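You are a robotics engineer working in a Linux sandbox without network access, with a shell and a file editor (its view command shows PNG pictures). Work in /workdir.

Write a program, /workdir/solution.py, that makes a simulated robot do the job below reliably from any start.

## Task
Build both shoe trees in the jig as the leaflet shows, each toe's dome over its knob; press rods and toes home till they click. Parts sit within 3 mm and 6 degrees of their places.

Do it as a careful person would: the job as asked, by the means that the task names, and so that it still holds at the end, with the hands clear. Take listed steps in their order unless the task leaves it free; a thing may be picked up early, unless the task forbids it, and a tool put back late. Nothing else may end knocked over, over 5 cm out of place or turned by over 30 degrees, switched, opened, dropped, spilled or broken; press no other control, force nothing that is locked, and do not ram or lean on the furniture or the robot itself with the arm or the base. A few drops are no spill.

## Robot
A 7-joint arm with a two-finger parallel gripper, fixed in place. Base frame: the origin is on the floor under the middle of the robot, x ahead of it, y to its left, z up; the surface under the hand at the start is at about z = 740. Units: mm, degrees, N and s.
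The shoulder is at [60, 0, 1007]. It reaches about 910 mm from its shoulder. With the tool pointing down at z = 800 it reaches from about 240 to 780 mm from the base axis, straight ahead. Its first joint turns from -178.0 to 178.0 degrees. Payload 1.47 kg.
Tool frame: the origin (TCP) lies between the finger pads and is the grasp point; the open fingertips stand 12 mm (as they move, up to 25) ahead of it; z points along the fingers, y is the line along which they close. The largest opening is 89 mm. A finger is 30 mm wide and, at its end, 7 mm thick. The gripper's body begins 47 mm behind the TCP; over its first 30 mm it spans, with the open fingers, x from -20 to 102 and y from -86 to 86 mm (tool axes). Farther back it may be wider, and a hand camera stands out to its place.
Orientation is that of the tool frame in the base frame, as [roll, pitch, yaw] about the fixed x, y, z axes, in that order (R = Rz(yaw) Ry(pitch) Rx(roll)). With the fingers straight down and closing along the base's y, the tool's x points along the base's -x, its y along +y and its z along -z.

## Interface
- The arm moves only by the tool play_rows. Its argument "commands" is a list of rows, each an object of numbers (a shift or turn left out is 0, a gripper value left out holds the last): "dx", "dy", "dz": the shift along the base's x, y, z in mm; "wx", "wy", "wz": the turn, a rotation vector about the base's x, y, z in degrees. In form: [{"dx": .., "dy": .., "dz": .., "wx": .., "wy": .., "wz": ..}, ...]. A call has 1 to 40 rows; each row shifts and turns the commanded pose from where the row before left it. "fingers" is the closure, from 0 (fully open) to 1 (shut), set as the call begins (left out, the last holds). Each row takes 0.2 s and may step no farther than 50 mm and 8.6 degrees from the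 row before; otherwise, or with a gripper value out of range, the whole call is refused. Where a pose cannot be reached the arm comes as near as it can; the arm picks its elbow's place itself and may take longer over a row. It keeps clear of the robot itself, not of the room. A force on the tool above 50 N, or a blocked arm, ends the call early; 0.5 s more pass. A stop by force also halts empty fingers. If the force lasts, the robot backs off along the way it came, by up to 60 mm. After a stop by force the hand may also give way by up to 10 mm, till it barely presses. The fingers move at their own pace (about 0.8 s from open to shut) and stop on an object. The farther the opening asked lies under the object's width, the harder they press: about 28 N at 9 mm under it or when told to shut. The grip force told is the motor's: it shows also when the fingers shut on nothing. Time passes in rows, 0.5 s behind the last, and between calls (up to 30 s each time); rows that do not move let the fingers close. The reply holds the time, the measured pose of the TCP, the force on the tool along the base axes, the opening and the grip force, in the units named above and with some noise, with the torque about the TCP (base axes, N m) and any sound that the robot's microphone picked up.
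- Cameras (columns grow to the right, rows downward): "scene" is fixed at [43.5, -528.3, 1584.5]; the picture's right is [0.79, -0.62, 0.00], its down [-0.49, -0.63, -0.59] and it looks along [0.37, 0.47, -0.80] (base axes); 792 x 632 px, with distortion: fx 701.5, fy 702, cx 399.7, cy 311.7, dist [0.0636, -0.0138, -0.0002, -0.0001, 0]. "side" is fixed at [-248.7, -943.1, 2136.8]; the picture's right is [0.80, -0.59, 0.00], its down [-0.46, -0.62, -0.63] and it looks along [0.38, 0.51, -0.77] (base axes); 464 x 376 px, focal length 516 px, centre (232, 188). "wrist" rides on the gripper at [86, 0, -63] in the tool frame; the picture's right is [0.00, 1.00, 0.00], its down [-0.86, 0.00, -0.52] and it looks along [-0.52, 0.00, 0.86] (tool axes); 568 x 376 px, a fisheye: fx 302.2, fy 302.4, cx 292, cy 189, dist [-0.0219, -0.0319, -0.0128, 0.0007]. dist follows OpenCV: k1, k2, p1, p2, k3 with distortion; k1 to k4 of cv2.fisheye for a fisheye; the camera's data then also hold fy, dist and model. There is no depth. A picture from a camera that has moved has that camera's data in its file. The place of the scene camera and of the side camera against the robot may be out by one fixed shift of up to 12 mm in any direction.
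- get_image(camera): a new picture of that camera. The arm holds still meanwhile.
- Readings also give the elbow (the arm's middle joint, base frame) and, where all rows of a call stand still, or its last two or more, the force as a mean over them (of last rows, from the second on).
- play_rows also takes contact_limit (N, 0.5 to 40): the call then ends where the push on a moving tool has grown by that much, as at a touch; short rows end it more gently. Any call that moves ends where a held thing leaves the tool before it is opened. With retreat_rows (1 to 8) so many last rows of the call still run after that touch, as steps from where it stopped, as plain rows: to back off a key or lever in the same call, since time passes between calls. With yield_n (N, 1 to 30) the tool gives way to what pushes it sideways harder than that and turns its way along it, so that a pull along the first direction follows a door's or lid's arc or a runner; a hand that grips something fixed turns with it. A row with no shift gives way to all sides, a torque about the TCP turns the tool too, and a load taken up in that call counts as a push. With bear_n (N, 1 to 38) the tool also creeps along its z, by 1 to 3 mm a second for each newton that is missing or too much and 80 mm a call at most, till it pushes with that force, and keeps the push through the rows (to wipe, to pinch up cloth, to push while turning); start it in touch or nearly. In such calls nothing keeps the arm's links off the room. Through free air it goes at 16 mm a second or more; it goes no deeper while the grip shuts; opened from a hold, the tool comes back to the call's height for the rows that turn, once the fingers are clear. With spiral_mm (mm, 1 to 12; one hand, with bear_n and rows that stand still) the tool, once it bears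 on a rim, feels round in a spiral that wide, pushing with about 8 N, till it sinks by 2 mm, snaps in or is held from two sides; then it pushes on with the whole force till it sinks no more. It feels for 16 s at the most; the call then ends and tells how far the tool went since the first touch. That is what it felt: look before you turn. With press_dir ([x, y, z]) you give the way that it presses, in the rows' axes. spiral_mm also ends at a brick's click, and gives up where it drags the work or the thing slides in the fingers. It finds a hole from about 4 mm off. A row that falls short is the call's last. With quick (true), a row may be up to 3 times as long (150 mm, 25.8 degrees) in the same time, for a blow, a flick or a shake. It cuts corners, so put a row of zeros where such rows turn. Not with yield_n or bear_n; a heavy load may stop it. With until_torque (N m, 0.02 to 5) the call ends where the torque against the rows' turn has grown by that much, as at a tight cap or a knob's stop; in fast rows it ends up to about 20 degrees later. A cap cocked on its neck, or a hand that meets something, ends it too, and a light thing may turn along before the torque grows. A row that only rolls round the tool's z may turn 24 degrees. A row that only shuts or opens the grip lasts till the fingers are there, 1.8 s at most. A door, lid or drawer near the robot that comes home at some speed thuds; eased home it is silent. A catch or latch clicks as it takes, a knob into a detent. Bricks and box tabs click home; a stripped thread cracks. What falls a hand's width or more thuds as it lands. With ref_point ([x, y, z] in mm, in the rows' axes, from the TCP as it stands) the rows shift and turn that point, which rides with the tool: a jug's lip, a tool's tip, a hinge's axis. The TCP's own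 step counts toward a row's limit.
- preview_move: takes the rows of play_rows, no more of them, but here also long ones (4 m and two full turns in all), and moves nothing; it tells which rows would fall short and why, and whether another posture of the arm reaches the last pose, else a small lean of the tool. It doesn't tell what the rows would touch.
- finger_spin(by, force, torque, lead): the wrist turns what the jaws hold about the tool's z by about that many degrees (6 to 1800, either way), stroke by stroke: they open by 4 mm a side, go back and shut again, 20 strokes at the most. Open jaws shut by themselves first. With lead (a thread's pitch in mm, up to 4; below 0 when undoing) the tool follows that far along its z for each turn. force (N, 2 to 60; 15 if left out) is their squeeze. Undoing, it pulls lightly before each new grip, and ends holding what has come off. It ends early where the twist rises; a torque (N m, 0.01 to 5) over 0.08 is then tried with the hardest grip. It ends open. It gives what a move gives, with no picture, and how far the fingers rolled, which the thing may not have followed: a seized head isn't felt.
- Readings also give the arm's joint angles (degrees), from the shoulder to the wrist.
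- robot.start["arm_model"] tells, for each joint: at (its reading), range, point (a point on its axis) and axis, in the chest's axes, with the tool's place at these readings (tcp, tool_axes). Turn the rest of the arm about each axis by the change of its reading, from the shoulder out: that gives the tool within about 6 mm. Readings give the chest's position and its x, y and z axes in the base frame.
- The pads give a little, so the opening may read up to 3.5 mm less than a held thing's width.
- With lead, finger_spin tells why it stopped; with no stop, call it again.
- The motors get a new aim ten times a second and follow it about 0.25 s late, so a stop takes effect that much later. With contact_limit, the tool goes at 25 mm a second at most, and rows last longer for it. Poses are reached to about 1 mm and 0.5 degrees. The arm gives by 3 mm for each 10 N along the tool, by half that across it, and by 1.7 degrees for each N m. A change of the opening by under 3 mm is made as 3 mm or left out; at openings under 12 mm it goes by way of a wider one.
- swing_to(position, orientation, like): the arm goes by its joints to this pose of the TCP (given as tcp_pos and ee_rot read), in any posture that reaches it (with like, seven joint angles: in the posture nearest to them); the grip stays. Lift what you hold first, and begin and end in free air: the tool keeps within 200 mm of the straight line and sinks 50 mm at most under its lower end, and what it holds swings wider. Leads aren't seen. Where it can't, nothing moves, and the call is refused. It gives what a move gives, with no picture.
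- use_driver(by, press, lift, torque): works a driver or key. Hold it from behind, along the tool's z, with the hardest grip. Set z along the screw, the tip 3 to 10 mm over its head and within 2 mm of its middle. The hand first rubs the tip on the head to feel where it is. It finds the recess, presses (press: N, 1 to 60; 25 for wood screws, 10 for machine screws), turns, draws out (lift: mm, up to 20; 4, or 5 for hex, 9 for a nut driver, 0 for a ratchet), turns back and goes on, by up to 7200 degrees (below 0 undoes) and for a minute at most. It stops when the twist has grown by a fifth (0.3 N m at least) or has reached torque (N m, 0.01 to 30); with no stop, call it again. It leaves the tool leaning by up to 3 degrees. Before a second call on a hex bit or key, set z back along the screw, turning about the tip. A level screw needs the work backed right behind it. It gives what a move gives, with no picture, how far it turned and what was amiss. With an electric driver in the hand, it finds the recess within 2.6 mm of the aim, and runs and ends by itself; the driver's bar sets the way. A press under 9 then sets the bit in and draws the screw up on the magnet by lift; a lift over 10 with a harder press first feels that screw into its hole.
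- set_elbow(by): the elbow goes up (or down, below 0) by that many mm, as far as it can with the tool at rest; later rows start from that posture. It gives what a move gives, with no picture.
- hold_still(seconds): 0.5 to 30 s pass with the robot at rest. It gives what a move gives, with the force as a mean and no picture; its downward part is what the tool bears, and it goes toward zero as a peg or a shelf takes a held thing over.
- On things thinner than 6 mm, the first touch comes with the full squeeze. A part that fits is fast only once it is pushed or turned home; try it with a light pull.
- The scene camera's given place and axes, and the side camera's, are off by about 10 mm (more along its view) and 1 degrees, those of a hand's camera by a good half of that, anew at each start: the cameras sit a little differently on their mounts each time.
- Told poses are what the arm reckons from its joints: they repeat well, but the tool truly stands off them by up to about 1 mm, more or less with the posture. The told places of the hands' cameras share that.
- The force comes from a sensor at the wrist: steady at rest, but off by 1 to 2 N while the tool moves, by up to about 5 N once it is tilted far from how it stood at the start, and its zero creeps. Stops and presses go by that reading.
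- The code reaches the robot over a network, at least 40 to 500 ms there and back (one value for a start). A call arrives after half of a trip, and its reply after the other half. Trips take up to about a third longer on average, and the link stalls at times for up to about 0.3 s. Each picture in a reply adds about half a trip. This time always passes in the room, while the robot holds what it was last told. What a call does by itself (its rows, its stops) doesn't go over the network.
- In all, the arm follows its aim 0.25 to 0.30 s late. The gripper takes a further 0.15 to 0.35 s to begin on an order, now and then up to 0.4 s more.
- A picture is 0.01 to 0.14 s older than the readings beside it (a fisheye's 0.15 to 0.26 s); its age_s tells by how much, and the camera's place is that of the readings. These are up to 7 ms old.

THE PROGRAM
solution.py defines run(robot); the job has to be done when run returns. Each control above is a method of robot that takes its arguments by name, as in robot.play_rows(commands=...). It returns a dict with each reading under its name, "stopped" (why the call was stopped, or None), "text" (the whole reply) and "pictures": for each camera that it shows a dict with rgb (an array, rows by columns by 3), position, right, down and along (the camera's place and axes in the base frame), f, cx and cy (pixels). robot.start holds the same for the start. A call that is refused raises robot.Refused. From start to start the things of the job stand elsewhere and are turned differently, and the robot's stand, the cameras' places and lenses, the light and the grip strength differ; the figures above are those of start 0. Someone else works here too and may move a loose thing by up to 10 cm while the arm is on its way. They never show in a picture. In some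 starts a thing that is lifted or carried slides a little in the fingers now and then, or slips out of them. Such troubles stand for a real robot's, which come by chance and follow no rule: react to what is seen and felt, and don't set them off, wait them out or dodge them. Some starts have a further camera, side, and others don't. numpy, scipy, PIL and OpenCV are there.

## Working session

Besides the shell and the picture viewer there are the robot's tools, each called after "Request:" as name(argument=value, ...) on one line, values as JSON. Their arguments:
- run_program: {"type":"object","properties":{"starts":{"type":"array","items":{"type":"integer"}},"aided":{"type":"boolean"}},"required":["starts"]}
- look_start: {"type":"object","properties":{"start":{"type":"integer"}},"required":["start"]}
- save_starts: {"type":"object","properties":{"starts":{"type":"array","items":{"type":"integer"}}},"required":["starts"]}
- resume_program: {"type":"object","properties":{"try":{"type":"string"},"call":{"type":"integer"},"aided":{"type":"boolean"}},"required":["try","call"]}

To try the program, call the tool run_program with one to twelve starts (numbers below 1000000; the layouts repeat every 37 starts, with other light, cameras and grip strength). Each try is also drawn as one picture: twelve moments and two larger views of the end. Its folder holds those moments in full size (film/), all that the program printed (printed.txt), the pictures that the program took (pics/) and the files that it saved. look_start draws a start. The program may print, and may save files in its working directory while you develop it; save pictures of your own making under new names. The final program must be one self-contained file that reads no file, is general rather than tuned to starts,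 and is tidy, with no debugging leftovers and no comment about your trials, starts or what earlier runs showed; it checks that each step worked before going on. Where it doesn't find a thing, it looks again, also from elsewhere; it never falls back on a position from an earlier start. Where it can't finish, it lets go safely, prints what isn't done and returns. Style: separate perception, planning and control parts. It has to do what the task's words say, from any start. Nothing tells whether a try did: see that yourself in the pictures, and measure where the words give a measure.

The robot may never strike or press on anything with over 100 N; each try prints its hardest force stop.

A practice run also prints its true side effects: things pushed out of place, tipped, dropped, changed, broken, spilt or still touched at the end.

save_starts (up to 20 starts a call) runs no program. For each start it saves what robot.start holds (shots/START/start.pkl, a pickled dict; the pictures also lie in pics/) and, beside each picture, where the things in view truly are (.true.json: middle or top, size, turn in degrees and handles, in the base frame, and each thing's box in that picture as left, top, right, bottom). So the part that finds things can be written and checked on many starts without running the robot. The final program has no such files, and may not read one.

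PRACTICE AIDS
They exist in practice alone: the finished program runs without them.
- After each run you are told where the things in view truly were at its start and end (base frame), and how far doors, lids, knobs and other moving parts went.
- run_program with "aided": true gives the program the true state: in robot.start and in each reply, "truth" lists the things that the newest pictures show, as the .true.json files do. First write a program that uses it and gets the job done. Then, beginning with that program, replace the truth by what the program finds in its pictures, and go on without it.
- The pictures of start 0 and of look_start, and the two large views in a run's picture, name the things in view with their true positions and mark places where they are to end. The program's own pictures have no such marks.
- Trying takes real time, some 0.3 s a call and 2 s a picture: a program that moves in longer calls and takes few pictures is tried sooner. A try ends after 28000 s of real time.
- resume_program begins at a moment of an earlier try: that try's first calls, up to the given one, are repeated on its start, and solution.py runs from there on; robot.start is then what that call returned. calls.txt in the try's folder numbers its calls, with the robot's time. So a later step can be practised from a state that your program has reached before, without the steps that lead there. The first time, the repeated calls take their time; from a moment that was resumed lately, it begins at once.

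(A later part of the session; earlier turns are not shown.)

```bash
cd /workdir && wc -l src/*.py && cat src/f_job.py
```

```text
   91 src/a_base.py
  193 src/b_things.py
  490 src/c_see.py
  504 src/d_plan.py
  131 src/e_control.py
  557 src/f_job.py
 1966 total


# ======================================================================================
# The job
# ======================================================================================

@dataclass
class Part:
    """How a kind of part is built in."""
    shape: Shape
    count: int
    lift: float                # so far up it is clear of where it stood
    entry: float               # so far over its place it meets what it goes into
    slack: tuple               # how far it may shift along, and turn about, the tool's axes in the fingers
    top: tuple = None          # where it is pressed home, if it clicks


PARTS = {part.shape: part for part in (
    Part(HEEL, 2, 30, 34.5, (4, 1.5, 5, 2, 6, 3)),
    Part(ROD, 4, 35, 25.5, (0.3, 1, 0.3, 0.5, 0.3, 0.01), (0, 0, ROD_LENGTH / 2)),
    Part(SPRING, 4, 50, 83.5, (0.3, 1, 0.3, 0.5, 0.3, 0.01)),
    Part(FERRULE, 4, 25, 38.5, (0.3, 1, 0.3, 0.5, 0.3, 0.01)),
    Part(TOE, 2, 30, 26.5, (4, 1.5, 5, 2, 6, 3), (0, -9, 126)))}
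HOVER = 12.0                   # a part is looked at from this far over its entry
REACH = 950.0                  # nothing farther from the shoulder can be one of the job's things
PATIENCE = 900.0               # seconds for one part
SAG = 25.0                     # a part that has slipped may hang this much farther out of the fingers


@dataclass
class Load:
    """What the hand holds."""
    shape: Shape
    grip: Grip
    pose: np.ndarray           # in the tool frame


class Scout:
    """Takes the hand through free air, looks with its camera, and keeps track of what stands where."""

    def __init__(self, robot):
        self.hand = Hand(robot)
        self.arm = ArmModel(robot.start)
        self.router = Router(self.arm)
        self.things = [Thing(PEDESTAL, shift(*self.arm.shoulder), 'fixed')]
        self.table = self.jig = self.load = None
        self.failed, self.doubted = [], []

    def known(self, shape, *wheres):
        return [thing for thing in self.things if thing.shape is shape and (not wheres or thing.where in wheres)]

    def others(self, without=None):
        return [thing for thing in self.things if thing is not without]

    def missing(self, shape):
        count = PARTS[shape].count if shape in PARTS else 1
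        return count - len(self.known(shape)) - (self.load is not None and self.load.shape is shape)

    def planner(self, without=None):
        return Planner(self.arm, Obstacles(self.others(without)), self.table, self.failed)

    def straighten_arm(self):
        """Brings the elbow back on top, from where it has wandered."""
        joints = self.hand.joints
        if abs(joints[2]) > 12 or joints[0] > self.arm.high[0]:
            upright = self.arm.solve_near(self.hand.pose[None], [joints + joints[2] * np.eye(7)[0]])[0]
            if not np.isnan(upright[0]):
                self.hand.swing(self.hand.pose, upright)

    def travel(self, pose):
        """Goes to a pose through free air."""
        hand, load, balls, carried = self.hand, self.load, hand_balls(self.hand.opening), None
        if load:
            sags = (0,) if hand.gripped_at else (0, SAG)
            balls = np.vstack([balls] + [balls_of(load.shape, shift(z=sag) @ load.pose) for sag in sags])
            carried = apply(load.pose, load.shape.centre)
        else:
            self.straighten_arm()
        goal = self.arm.solve(pose[None])[0]
        way = None if np.isnan(goal[0]) else self.router.route(hand.joints, goal, Obstacles(self.things), balls, carried)
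        if way is None:
            raise Trouble('there is no clear way')
        stopped = hand.follow([*self.arm.forward(way[1:-1])[0], pose], 30.0 if load else 40.0)
        if not stopped and 2 < distance(hand.pose[:3, 3], pose[:3, 3]) < 15:
            hand.trust_reading()
            stopped = hand.feel(pose, 5)
        hand.trust_reading()
        if stopped or distance(hand.pose[:3, 3], pose[:3, 3]) > 4:
            raise Trouble('it slipped in the fingers' if load and not hand.gripped_at else 'the arm was held up on its way')

    def views(self, poses, count=None):
        """Pictures from so many of the poses as can be reached with room to spare."""
        pictures = []
        for pose in poses:
            if len(pictures) != count and Obstacles(self.things).room(pose[None], hand_balls(self.hand.opening))[0] > 15:
                with contextlib.suppress(Trouble):
                    self.travel(pose)
                    pictures.append(self.hand.picture())
        return pictures

    def views_of(self, point, range_, count):
        """Pictures of a point from several sides."""
        away = heading(point - self.arm.shoulder)
        angles = itertools.product((0, 60, -60, 120, -120), (15, 35, 50))
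        poses = {}
        for yaw, lean in angles:
            pose = looking_at(point, away + yaw, lean, range_)
            if yaw not in poses and not np.isnan(self.arm.solve(pose[None])[0, 0]):
                poses[yaw] = pose
        return self.views(poses.values(), count)

    def sweep(self, yaw, ahead):
        """Pictures of the whole table, along a line so far ahead of the jig."""
        away = heading(-self.jig.pose[:, 1])
        return self.views([looking_at(apply(self.jig.pose, (x, -ahead, 0)), away + yaw, 30, 440) for x in range(-400, 401, 200)])

    def start_posture(self, pose):
        """Goes from the posture that the arm came in to one with the elbow on top."""
        joints = self.hand.joints
        upright = np.array([[joints[0], 3, joints[2], 85, 0, 90, joints[6]],
                            [joints[0] + joints[2], 3, 0, 85, 0, 90, joints[6] / 2]])
        if not self.hand.swing(pose, self.arm.solve(pose[None])[0]):
            for posture, tool in zip(upright, self.arm.forward(upright)[0]):
                self.hand.swing(tool, posture)

    def sight_jig(self):
        """Roughly finds the jig, with the fixed cameras or else by looking all round; ends over it."""
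        def best_of(pictures):
            found = [find for find in map(find_jig, pictures) if find and find[1].support > 0.4]
            return max(found, key=lambda find: find[1].edges)[0] if found else None

        hand, shoulder = self.hand, self.arm.shoulder
        hand.line(moved(hand.pose, (1130 - hand.pose[2, 3]) * Z), 40)
        fixed = [camera for camera in hand.robot.start['pictures'] if camera != 'wrist']
        jig = best_of([Picture(hand.robot.start['pictures'][camera]) for camera in fixed])
        away = heading(hand.pose[:3, 3] - shoulder if jig is None else -jig[:, 1])
        spots = [(*apply(shift(*shoulder) @ turn(Z, away + yaw), (500, 0, 0))[:2], TABLE_Z) for yaw in (0, 45, -45, 90, -90)]
        self.start_posture(looking_at(spots[0] if jig is None else jig[:3, 3], away, 30, 440))
        for spot in spots:
            if jig is None:
                jig = best_of(self.views_of(np.array(spot), 440, 1) + [hand.picture(camera) for camera in fixed])
        if jig is None:
            raise Stuck('the jig was not found')
        self.jig = Thing(JIG, jig, 'fixed')

    def calibrate(self, pictures):
        self.hand.mount_error, self.jig.pose, fit = calibrate(pictures, self.jig.pose, self.hand.mount_error)
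        if fit.support < 0.5:
            raise Stuck('the jig was not made out')
        for picture in pictures:
            picture.correct(self.hand.mount_error)

    def survey(self):
        """Finds everything on the table, and how the hand's camera sits."""
        self.sight_jig()
        self.things.append(self.jig)
        wide = self.sweep(0, 0)
        self.calibrate(wide)
        self.table = find_table(wide)
        if self.table is None:
            raise Stuck('the table was not made out')
        self.take_stock(wide)
        self.find_missing()
        away = heading(-self.jig.pose[:, 1])
        close = self.views([looking_at(apply(self.jig.pose, 25 * Z), away + yaw, lean, 240)
                            for yaw, lean in ((-125, 0), (-65, 10), (0, 30), (0, 0), (65, 10), (125, 0))])
        self.calibrate(wide + close)
        for thing in self.things:
            if thing.where == 'loose':
                self.confirm(thing, wide + close)

    def confirm(self, thing, pictures, spreads=None, reaches=(8, 4, 2), edges=12, support=0.55):
        """Improves a thing's pose by the pictures; tells whether it is there, or None if too few of its edges show."""
        views = [picture for picture in pictures if picture.has_view_of(thing.centre)]
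        if not views:
            return None
        shape, others = thing.shape, self.others(thing)
        pose, fit = refine(views, shape, thing.pose, spreads or shape.freedom(thing.pose), reaches, others)
        if not spreads and fit.support < 0.85:
            anew = refine(views, shape, shape.settled(thing.pose), shape.freedom(thing.pose), (14, *reaches), others)
            pose, fit = anew if anew[1].support > fit.support + 0.1 else (pose, fit)
        if fit.sought < edges:
            return None
        if fit.support < support:
            return False
        for other in self.things:
            if thing.shape is RACK and other.where == 'racked':
                other.pose = pose @ inverse(thing.pose) @ other.pose
        thing.pose = pose
        return True

    def forget(self, thing):
        self.things = [other for other in self.others(thing) if thing.shape is not RACK or other.where != 'racked']

    def doubt(self, thing):
        """Forgets a thing that a close look does not show; the next search passes over what looks like it there."""
        self.forget(thing)
        self.doubted.append(thing)
        raise Trouble('it is not where it was')

    def take_in(self, found):
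        for thing in found:
            doubted = any(other.shape is thing.shape and distance(other.centre, thing.centre) < 6 for other in self.doubted)
            new = not any(overlap(thing, other) for other in self.known(thing.shape))
            if self.missing(thing.shape) and new and not doubted and distance(thing.centre, self.arm.shoulder) < REACH:
                self.things.append(thing)

    def take_stock(self, pictures):
        """Adds the missing things that the pictures show; gives the loose parts among them."""
        before = list(self.things)
        leaflet = find_leaflet(pictures, self.jig.pose) if self.missing(LEAFLET) else None
        if leaflet is not None:
            self.things.append(Thing(LEAFLET, leaflet, 'fixed'))
        new_rack = find_rack(pictures, self.things[1:], self.table) if self.missing(RACK) else None
        if new_rack:
            self.things.append(new_rack)
        racks = self.known(RACK)
        for rack, shape in itertools.product(racks, filter(self.missing, (ROD, SPRING))):
            likely = sorted(racked(shape, rack.pose), key=lambda thing: -presence(pictures, thing))
            self.take_in(thing for thing in likely if new_rack or self.is_seen(thing, pictures))
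        for shapes in ([HEEL, TOE], [FERRULE]) + ([ROD], [SPRING]) * len(racks):
            if any(map(self.missing, shapes)):
                supports = [*racks, self.jig] if shapes[0].round and self.known(HEEL, 'built in') else []
                self.take_in(find_things(pictures, shapes, self.things[1:], self.table, supports))
        return [thing for thing in self.things if thing not in before and thing.where == 'loose' and thing.shape in PARTS]

    def is_seen(self, thing, pictures):
        """Whether the pictures show both the colour and the edges of a thing where it may be."""
        spreads = (1, 1, 2, 0.5, 0.5, 0.01 if thing.shape.round else 2)
        return presence(pictures, thing) > 0.15 and bool(self.confirm(thing, pictures, spreads, (5, 3, 2), support=0.62))

    def search(self, pictures, lenient):
        """Forgets the loose things that the pictures show to be gone, and looks closely at the missing ones that they show."""
        for thing in self.things:
            if thing.where == 'loose' and self.confirm(thing, pictures) is False:
                self.forget(thing)
        for _ in range(3):
            for thing in self.take_stock(pictures):
                close = self.views_of(thing.centre, 170 + thing.shape.radius, 3)
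                if len(close) > 1:
                    self.forget(thing)
                    for other in self.take_stock(close):
                        if distance(other.centre, thing.centre) > 60:
                            self.forget(other)
                    if not any(distance(other.centre, thing.centre) <= 60 for other in self.known(thing.shape, 'loose', 'racked')):
                        (self.things if lenient and self.missing(thing.shape) else self.doubted).append(thing)

    def find_missing(self, near=None):
        """Looks again, first near a point and then all over the table, till nothing is missing."""
        looks = [functools.partial(self.sweep, yaw, ahead) for yaw, ahead in ((0, 60), (45, -60), (-45, 0))]
        if near is not None:
            looks.insert(0, functools.partial(self.views_of, np.r_[near[:2], TABLE_Z], 300, 2))
        for look in looks:
            if any(map(self.missing, (LEAFLET, RACK, *PARTS))):
                if look is looks[-1]:
                    self.doubted.clear()
                self.search(look(), look is looks[-1])


class Handler(Scout):
    """Takes things up and puts them down."""

    def load_pose(self):
        return self.hand.pose @ self.load.pose

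    def inspect(self):
        """Sees how the load sits in the fingers; gives the picture, with the load blanked out."""
        hand, load = self.hand, self.load
        picture = hand.picture()
        near, far = (refine([picture], load.shape, self.load_pose(), PARTS[load.shape].slack, reaches, axes=hand.pose)
                     for reaches in ((4, 2), (14, 8, 4, 2)))
        pose, fit = far if far[1].support > max(0.7, near[1].support + 0.05) else near
        if fit.support > 0.6:
            load.pose = inverse(hand.pose) @ pose
        elif load.grip.fits and not load.shape.round:
            hand.gripped_at = None
        if not hand.gripped_at:
            raise Trouble('it slipped in the fingers')
        picture.clear[picture.covered(Thing(load.shape, self.load_pose()).solids, 4)] = 0
        return picture

    def approach(self, thing, transfer):
        """Goes near a thing and looks at it; gives the tool's pose for the grip, or None if the plan is out of date."""
        before = thing.pose
        self.hand.set_opening(transfer.grip.opening)
        self.travel(transfer.tool @ shift(z=-BACK_OFF))
        pictures = [self.hand.picture()]
        for rack in self.known(RACK) * (thing.where == 'racked'):
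            if self.confirm(rack, pictures) is False:
                self.forget(rack)
                raise Trouble('the rack is not where it was')
        if not self.confirm(thing, pictures, (1.5, 1.5, 0.3, 0.3, 0.3, 0.01) if thing.where == 'racked' else None):
            self.doubt(thing)
        tool = thing.pose @ inverse(before) @ transfer.tool
        change = step_between(transfer.tool, tool)
        return tool if np.linalg.norm(change[:3]) < 5 and np.linalg.norm(change[3:]) < 9 else None

    def take(self, thing, tool, grip):
        """Closes in on a thing, grips it and lifts it clear; failing that, leaves it where it was."""
        hand = self.hand
        hand.line(tool @ shift(z=10 - BACK_OFF))
        hand.trust_reading()
        if hand.feel(tool @ shift(z=-5), 5, 6) or hand.feel(tool, 1.5):
            hand.line(moved(hand.aim, 0.5 * Z))
        self.forget(thing)
        gripping, in_hand = hand.aim, inverse(hand.pose) @ thing.pose
        seen = Thing(thing.shape, thing.pose)
        there = (self.confirm(seen, [hand.picture()], (2, 2, 0.3, 0.3, 0.3, 2), (6, 3, 2)) is not False
                 and distance(seen.centre, thing.centre) < 3 and distance(hand.pose[:3, 3], tool[:3, 3]) < 3.5)
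        if there and hand.grip(grip.width):
            hand.line(moved(gripping, PARTS[thing.shape].lift * Z), 10)
            if hand.gripped_at:
                self.load = Load(thing.shape, grip, in_hand)
                self.inspect()
                return
            if not hand.is_empty():
                hand.feel(gripping, 1.5)
        hand.set_opening(grip.opening)
        hand.line(hand.aim @ shift(z=-BACK_OFF))
        if thing.where == 'racked':
            self.things.append(thing)
        raise Trouble('it did not stay between the fingers' if there else 'it was not between the fingers')

    def release(self, where):
        """Lets the load go where it is and backs away."""
        thing = Thing(self.load.shape, self.load_pose(), where)
        self.hand.set_opening(self.load.grip.opening)
        self.load = None
        self.things.append(thing)
        self.hand.line(self.hand.aim @ shift(z=-BACK_OFF))
        return thing

    def put_down(self, tool):
        """Sets the load on the table, where it would be with the tool at this pose."""
        hand, place = self.hand, tool @ self.load.pose
        leeway = 0 if hand.gripped_at else SAG
        self.travel(moved(tool, (30 + leeway) * Z))
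        if hand.gripped_at:
            self.inspect()
        tool = place @ inverse(self.load.pose)
        if not hand.feel(moved(tool, 6 * Z), 5, 5):
            hand.feel(moved(tool, -8 * Z), 1)
        if hand.gripped_at and hand.pose[2, 3] > tool[2, 3] + 10:
            self.failed.append(tool)
            raise Trouble('something is in the way on the table')
        sure = hand.gripped_at
        thing = self.release('loose')
        thing.pose = thing.shape.settled(thing.pose)
        if not sure:
            self.forget(thing)
            self.find_missing(thing.centre)

    def put_away(self):
        """Lets go of the load on a free part of the table."""
        tool = self.planner().parking(self.load.shape, self.load.pose, self.load.grip, self.hand.pose[:3, 3])
        if tool is None:
            raise Trouble('there is no place to put it down')
        self.put_down(tool)

    def drag(self, thing):
        """Pulls a thing that cannot be gripped into the open, with the shut fingertips."""
        if not self.confirm(thing, self.views_of(thing.centre, 220, 2)):
            self.doubt(thing)
        hand, plan = self.hand, self.planner(thing).dragging(thing)
        if plan is None:
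            self.forget(thing)
            raise Trouble('the hand cannot get at it')
        self.failed.append(plan.tool)
        hand.set_opening(0)
        self.travel(moved(plan.tool, 25 * Z))
        if plan.raking:
            hand.feel(moved(plan.tool, -3 * Z), 1.5)
            hand.line(moved(hand.aim, 2 * Z))
            hand.feel(moved(hand.aim, plan.pull), 4, 8)
        elif hand.feel(moved(plan.tool, -12 * Z), 1.2):
            hand.line(moved(hand.aim, plan.pull), 4, bear_n=5, press_dir=[0, 0, -1])
        hand.line(moved(hand.aim, 30 * Z), 10)
        hand.trust_reading()
        self.forget(thing)
        self.find_missing(thing.centre + plan.pull / 2)

    def fetch(self, shape, goal):
        """Ends with a part of this shape in the hand, gripped so that it can go to the goal."""
        lift, rise = PARTS[shape].lift, PARTS[shape].entry + HOVER
        for _ in range(8):
            if not self.known(shape, 'loose', 'racked'):
                self.find_missing()
            things = self.known(shape, 'loose', 'racked')
            if not things:
                raise Stuck(f'no more {shape.name}s are to be found')
            plans = [(plan, thing) for thing in things if (plan := self.planner(thing).transfer(thing, lift, goal, rise))]
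            if not plans:
                self.drag(min(things, key=lambda thing: distance(thing.centre, self.arm.shoulder)))
                continue
            transfer, thing = min(plans, key=lambda plan: plan[0].cost)
            self.failed.append(transfer.tool)        # till it has worked
            tool = self.approach(thing, transfer)
            if tool is not None:
                self.take(thing, tool, transfer.grip)
            self.failed.pop()
            if tool is None:
                continue
            if transfer.final:
                return
            tool = self.planner().stopover(shape, self.load.pose, transfer.grip, thing.centre, goal, rise)
            if tool is None:
                raise Trouble('there is no place to put it down for a new grip')
            self.put_down(tool)
        raise Trouble('no fit grip was reached')


class Builder(Handler):
    """Builds parts in, one at a time."""

    def insert(self, base, place):
        """Lowers the load into its place, given in the frame of what it goes into, till it touches bottom."""
        hand, load = self.hand, self.load
        entry = PARTS[load.shape].entry
        costs, tools = self.planner().leaving(load.shape, load.pose, load.grip, [base.pose @ place], entry + HOVER)
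        if np.isinf(costs[0]) or not load.grip.fits:
            self.put_away()
            raise Trouble('it cannot be built in as it is gripped')
        place = inverse(base.pose) @ tools[0] @ load.pose
        closing = unit(tools[0, :3, 1] * (1, 1, 0))

        def tool_at(height, along=0, across=0):
            return moved(base.pose @ place @ inverse(load.pose), height * Z + along * np.cross(closing, Z) + across * closing)

        self.travel(tool_at(entry + HOVER))
        for aside in SEARCH:
            picture = self.inspect()
            if load.shape is not TOE:
                self.confirm(base, [picture], (2, 2, 0.2, 0.1, 0.1, 2), (5, 3, 2), edges=55)
            hand.line(tool_at(entry + HOVER - 3, *aside), 5)
            hand.trust_reading()
            if not hand.feel(tool_at(entry - 9, *aside), 1.2) and not hand.feel(tool_at(7, *aside), 4):
                hand.feel(tool_at(-6, *aside), 1.2)
            if (self.load_pose() - base.pose @ place)[2, 3] < entry - 7 or hand.is_empty():
                return
            hand.line(tool_at(entry + HOVER), 5)
        hand.gripped_at = None
        raise Trouble('it did not go in')

    def stands(self, thing):
        """Whether a thing is seen at its pose; failing that from here, it is looked at from other sides."""
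        return (self.is_seen(thing, [self.hand.picture()])
                or any(self.is_seen(thing, [picture]) for picture in self.views_of(thing.centre, 190, 3)))

    def press_home(self, thing):
        """Presses on a part's top with the shut fingertips."""
        hand = self.hand
        tool = self.planner(thing).pressing(apply(thing.pose, PARTS[thing.shape].top), hand.pose)
        if tool is None:
            raise Trouble('its top is out of reach')
        hand.set_opening(0)
        self.travel(moved(tool, 25 * Z))
        if hand.feel(moved(tool, 8 * Z), 4) or hand.feel(moved(tool, -4 * Z), 1.2):
            hand.press(40, hand.pose[2, 3] - tool[2, 3] + 2)
        hand.line(moved(tool, 50 * Z), 10)

    def build_in(self, shape, base, place):
        """Gets a part into its place, whatever goes wrong on the way."""
        hand, part = self.hand, PARTS[shape]
        thing, clicks, troubled, deadline = None, hand.clicks, False, hand.time + PATIENCE
        for _ in range(12):
            if hand.time > deadline:
                break
            try:
                if troubled:
                    thing = self.recover(shape, base.pose @ place) or thing
                if thing is None:
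                    if not self.load:
                        self.fetch(shape, base.pose @ place)
                    clicks = hand.clicks
                    self.insert(base, place)
                    if part.top and hand.gripped_at:
                        hand.press(16, (self.load_pose() - base.pose @ place)[2, 3] + 5)
                    thing = self.release('built in')
                    thing.pose = base.pose @ place
                if not self.stands(thing):
                    self.forget(thing)
                    thing = None
                    raise Trouble('it is not seen in its place')
                if part.top and hand.clicks == clicks:
                    self.press_home(thing)
                    if hand.clicks == clicks:
                        raise Trouble('it did not click')
                return
            except Trouble as trouble:
                print(f'Trouble with a {shape.name}: {trouble}.')
                troubled = True
        raise Stuck(f'a {shape.name} could not be built in')

    def recover(self, shape, goal):
        """Comes clear after a mishap, puts down what has slipped in the fingers, and finds what has gone astray.

        Gives the part, if it has dropped into its own place.
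        """
        hand = self.hand
        near = hand.pose[:3, 3]
        if self.load and hand.is_empty():
            self.load = None
        hand.feel(moved(hand.aim, 30 * Z), 5, 10)
        if self.load and not hand.gripped_at:
            self.put_away()
        if self.missing(shape) and not self.load and distance(near[:2], goal[:2, 3]) < 130:
            thing = Thing(shape, goal, 'built in')
            self.things.append(thing)
            if self.stands(thing):
                return thing
            self.forget(thing)
        if not self.load:
            self.find_missing(near)
        return None

    def withdraw(self):
        """Lets go of what is held, and takes the hand well clear of the work."""
        if self.load and self.hand.is_empty():
            self.load = None
        for _ in range(3):
            with contextlib.suppress(Trouble):
                if self.load:
                    self.put_away()
                self.travel(looking_at(apply(self.jig.pose, 100 * Z), heading(-self.jig.pose[:, 1]), 40, 380))
                return self.hand.set_opening(88.8)


# Where to try in turn for a part's place: offsets along the pads, where a part can slide, and across them.
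SEARCH = [(0, 0), (0, 0), (2, 0), (-2, 0), (4, 0), (-4, 0), (0, 2), (0, -2), (6, 0), (-6, 0), (8, 0), (-8, 0),
          (2.5, 2), (-2.5, -2), (2.5, -2), (-2.5, 2)]


def run(robot):
    builder = Builder(robot)
    stages = {'heels': (HEEL, 0), 'rods': (ROD, 29.0), 'springs': (SPRING, SPRING_LENGTH / 2),
              'ferrules': (FERRULE, SPRING_LENGTH + FERRULE_LENGTH / 2), 'toes': (TOE, SPRING_LENGTH + FERRULE_LENGTH)}
    undone = list(stages)
    try:
        builder.survey()
        for name, (shape, height) in stages.items():
            if shape is HEEL:
                places = [(builder.jig, shift(x, 0, PLATE_HEIGHT + HEEL_HEIGHT)) for x in (-SOCKET_X, SOCKET_X)]
            else:
                sides = (-HOLE_X, HOLE_X) if shape.round else (0,)
                places = [(heel, shift(x, 0, height)) for heel in builder.known(HEEL, 'built in') for x in sides]
            for base, place in places:
                builder.build_in(shape, base, place)
            undone.remove(name)
        if not all(map(builder.stands, builder.known(TOE, 'built in'))):
            undone.append('toes')
            raise Stuck('a toe is no longer seen in its place')
    except (Stuck, robot.Refused) as trouble:
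        print(f'Stopped, as {trouble}. Not done: the {", ".join(undone)}.')
    else:
        print('Both shoe trees are built.')
    if builder.jig:
        builder.withdraw()
```

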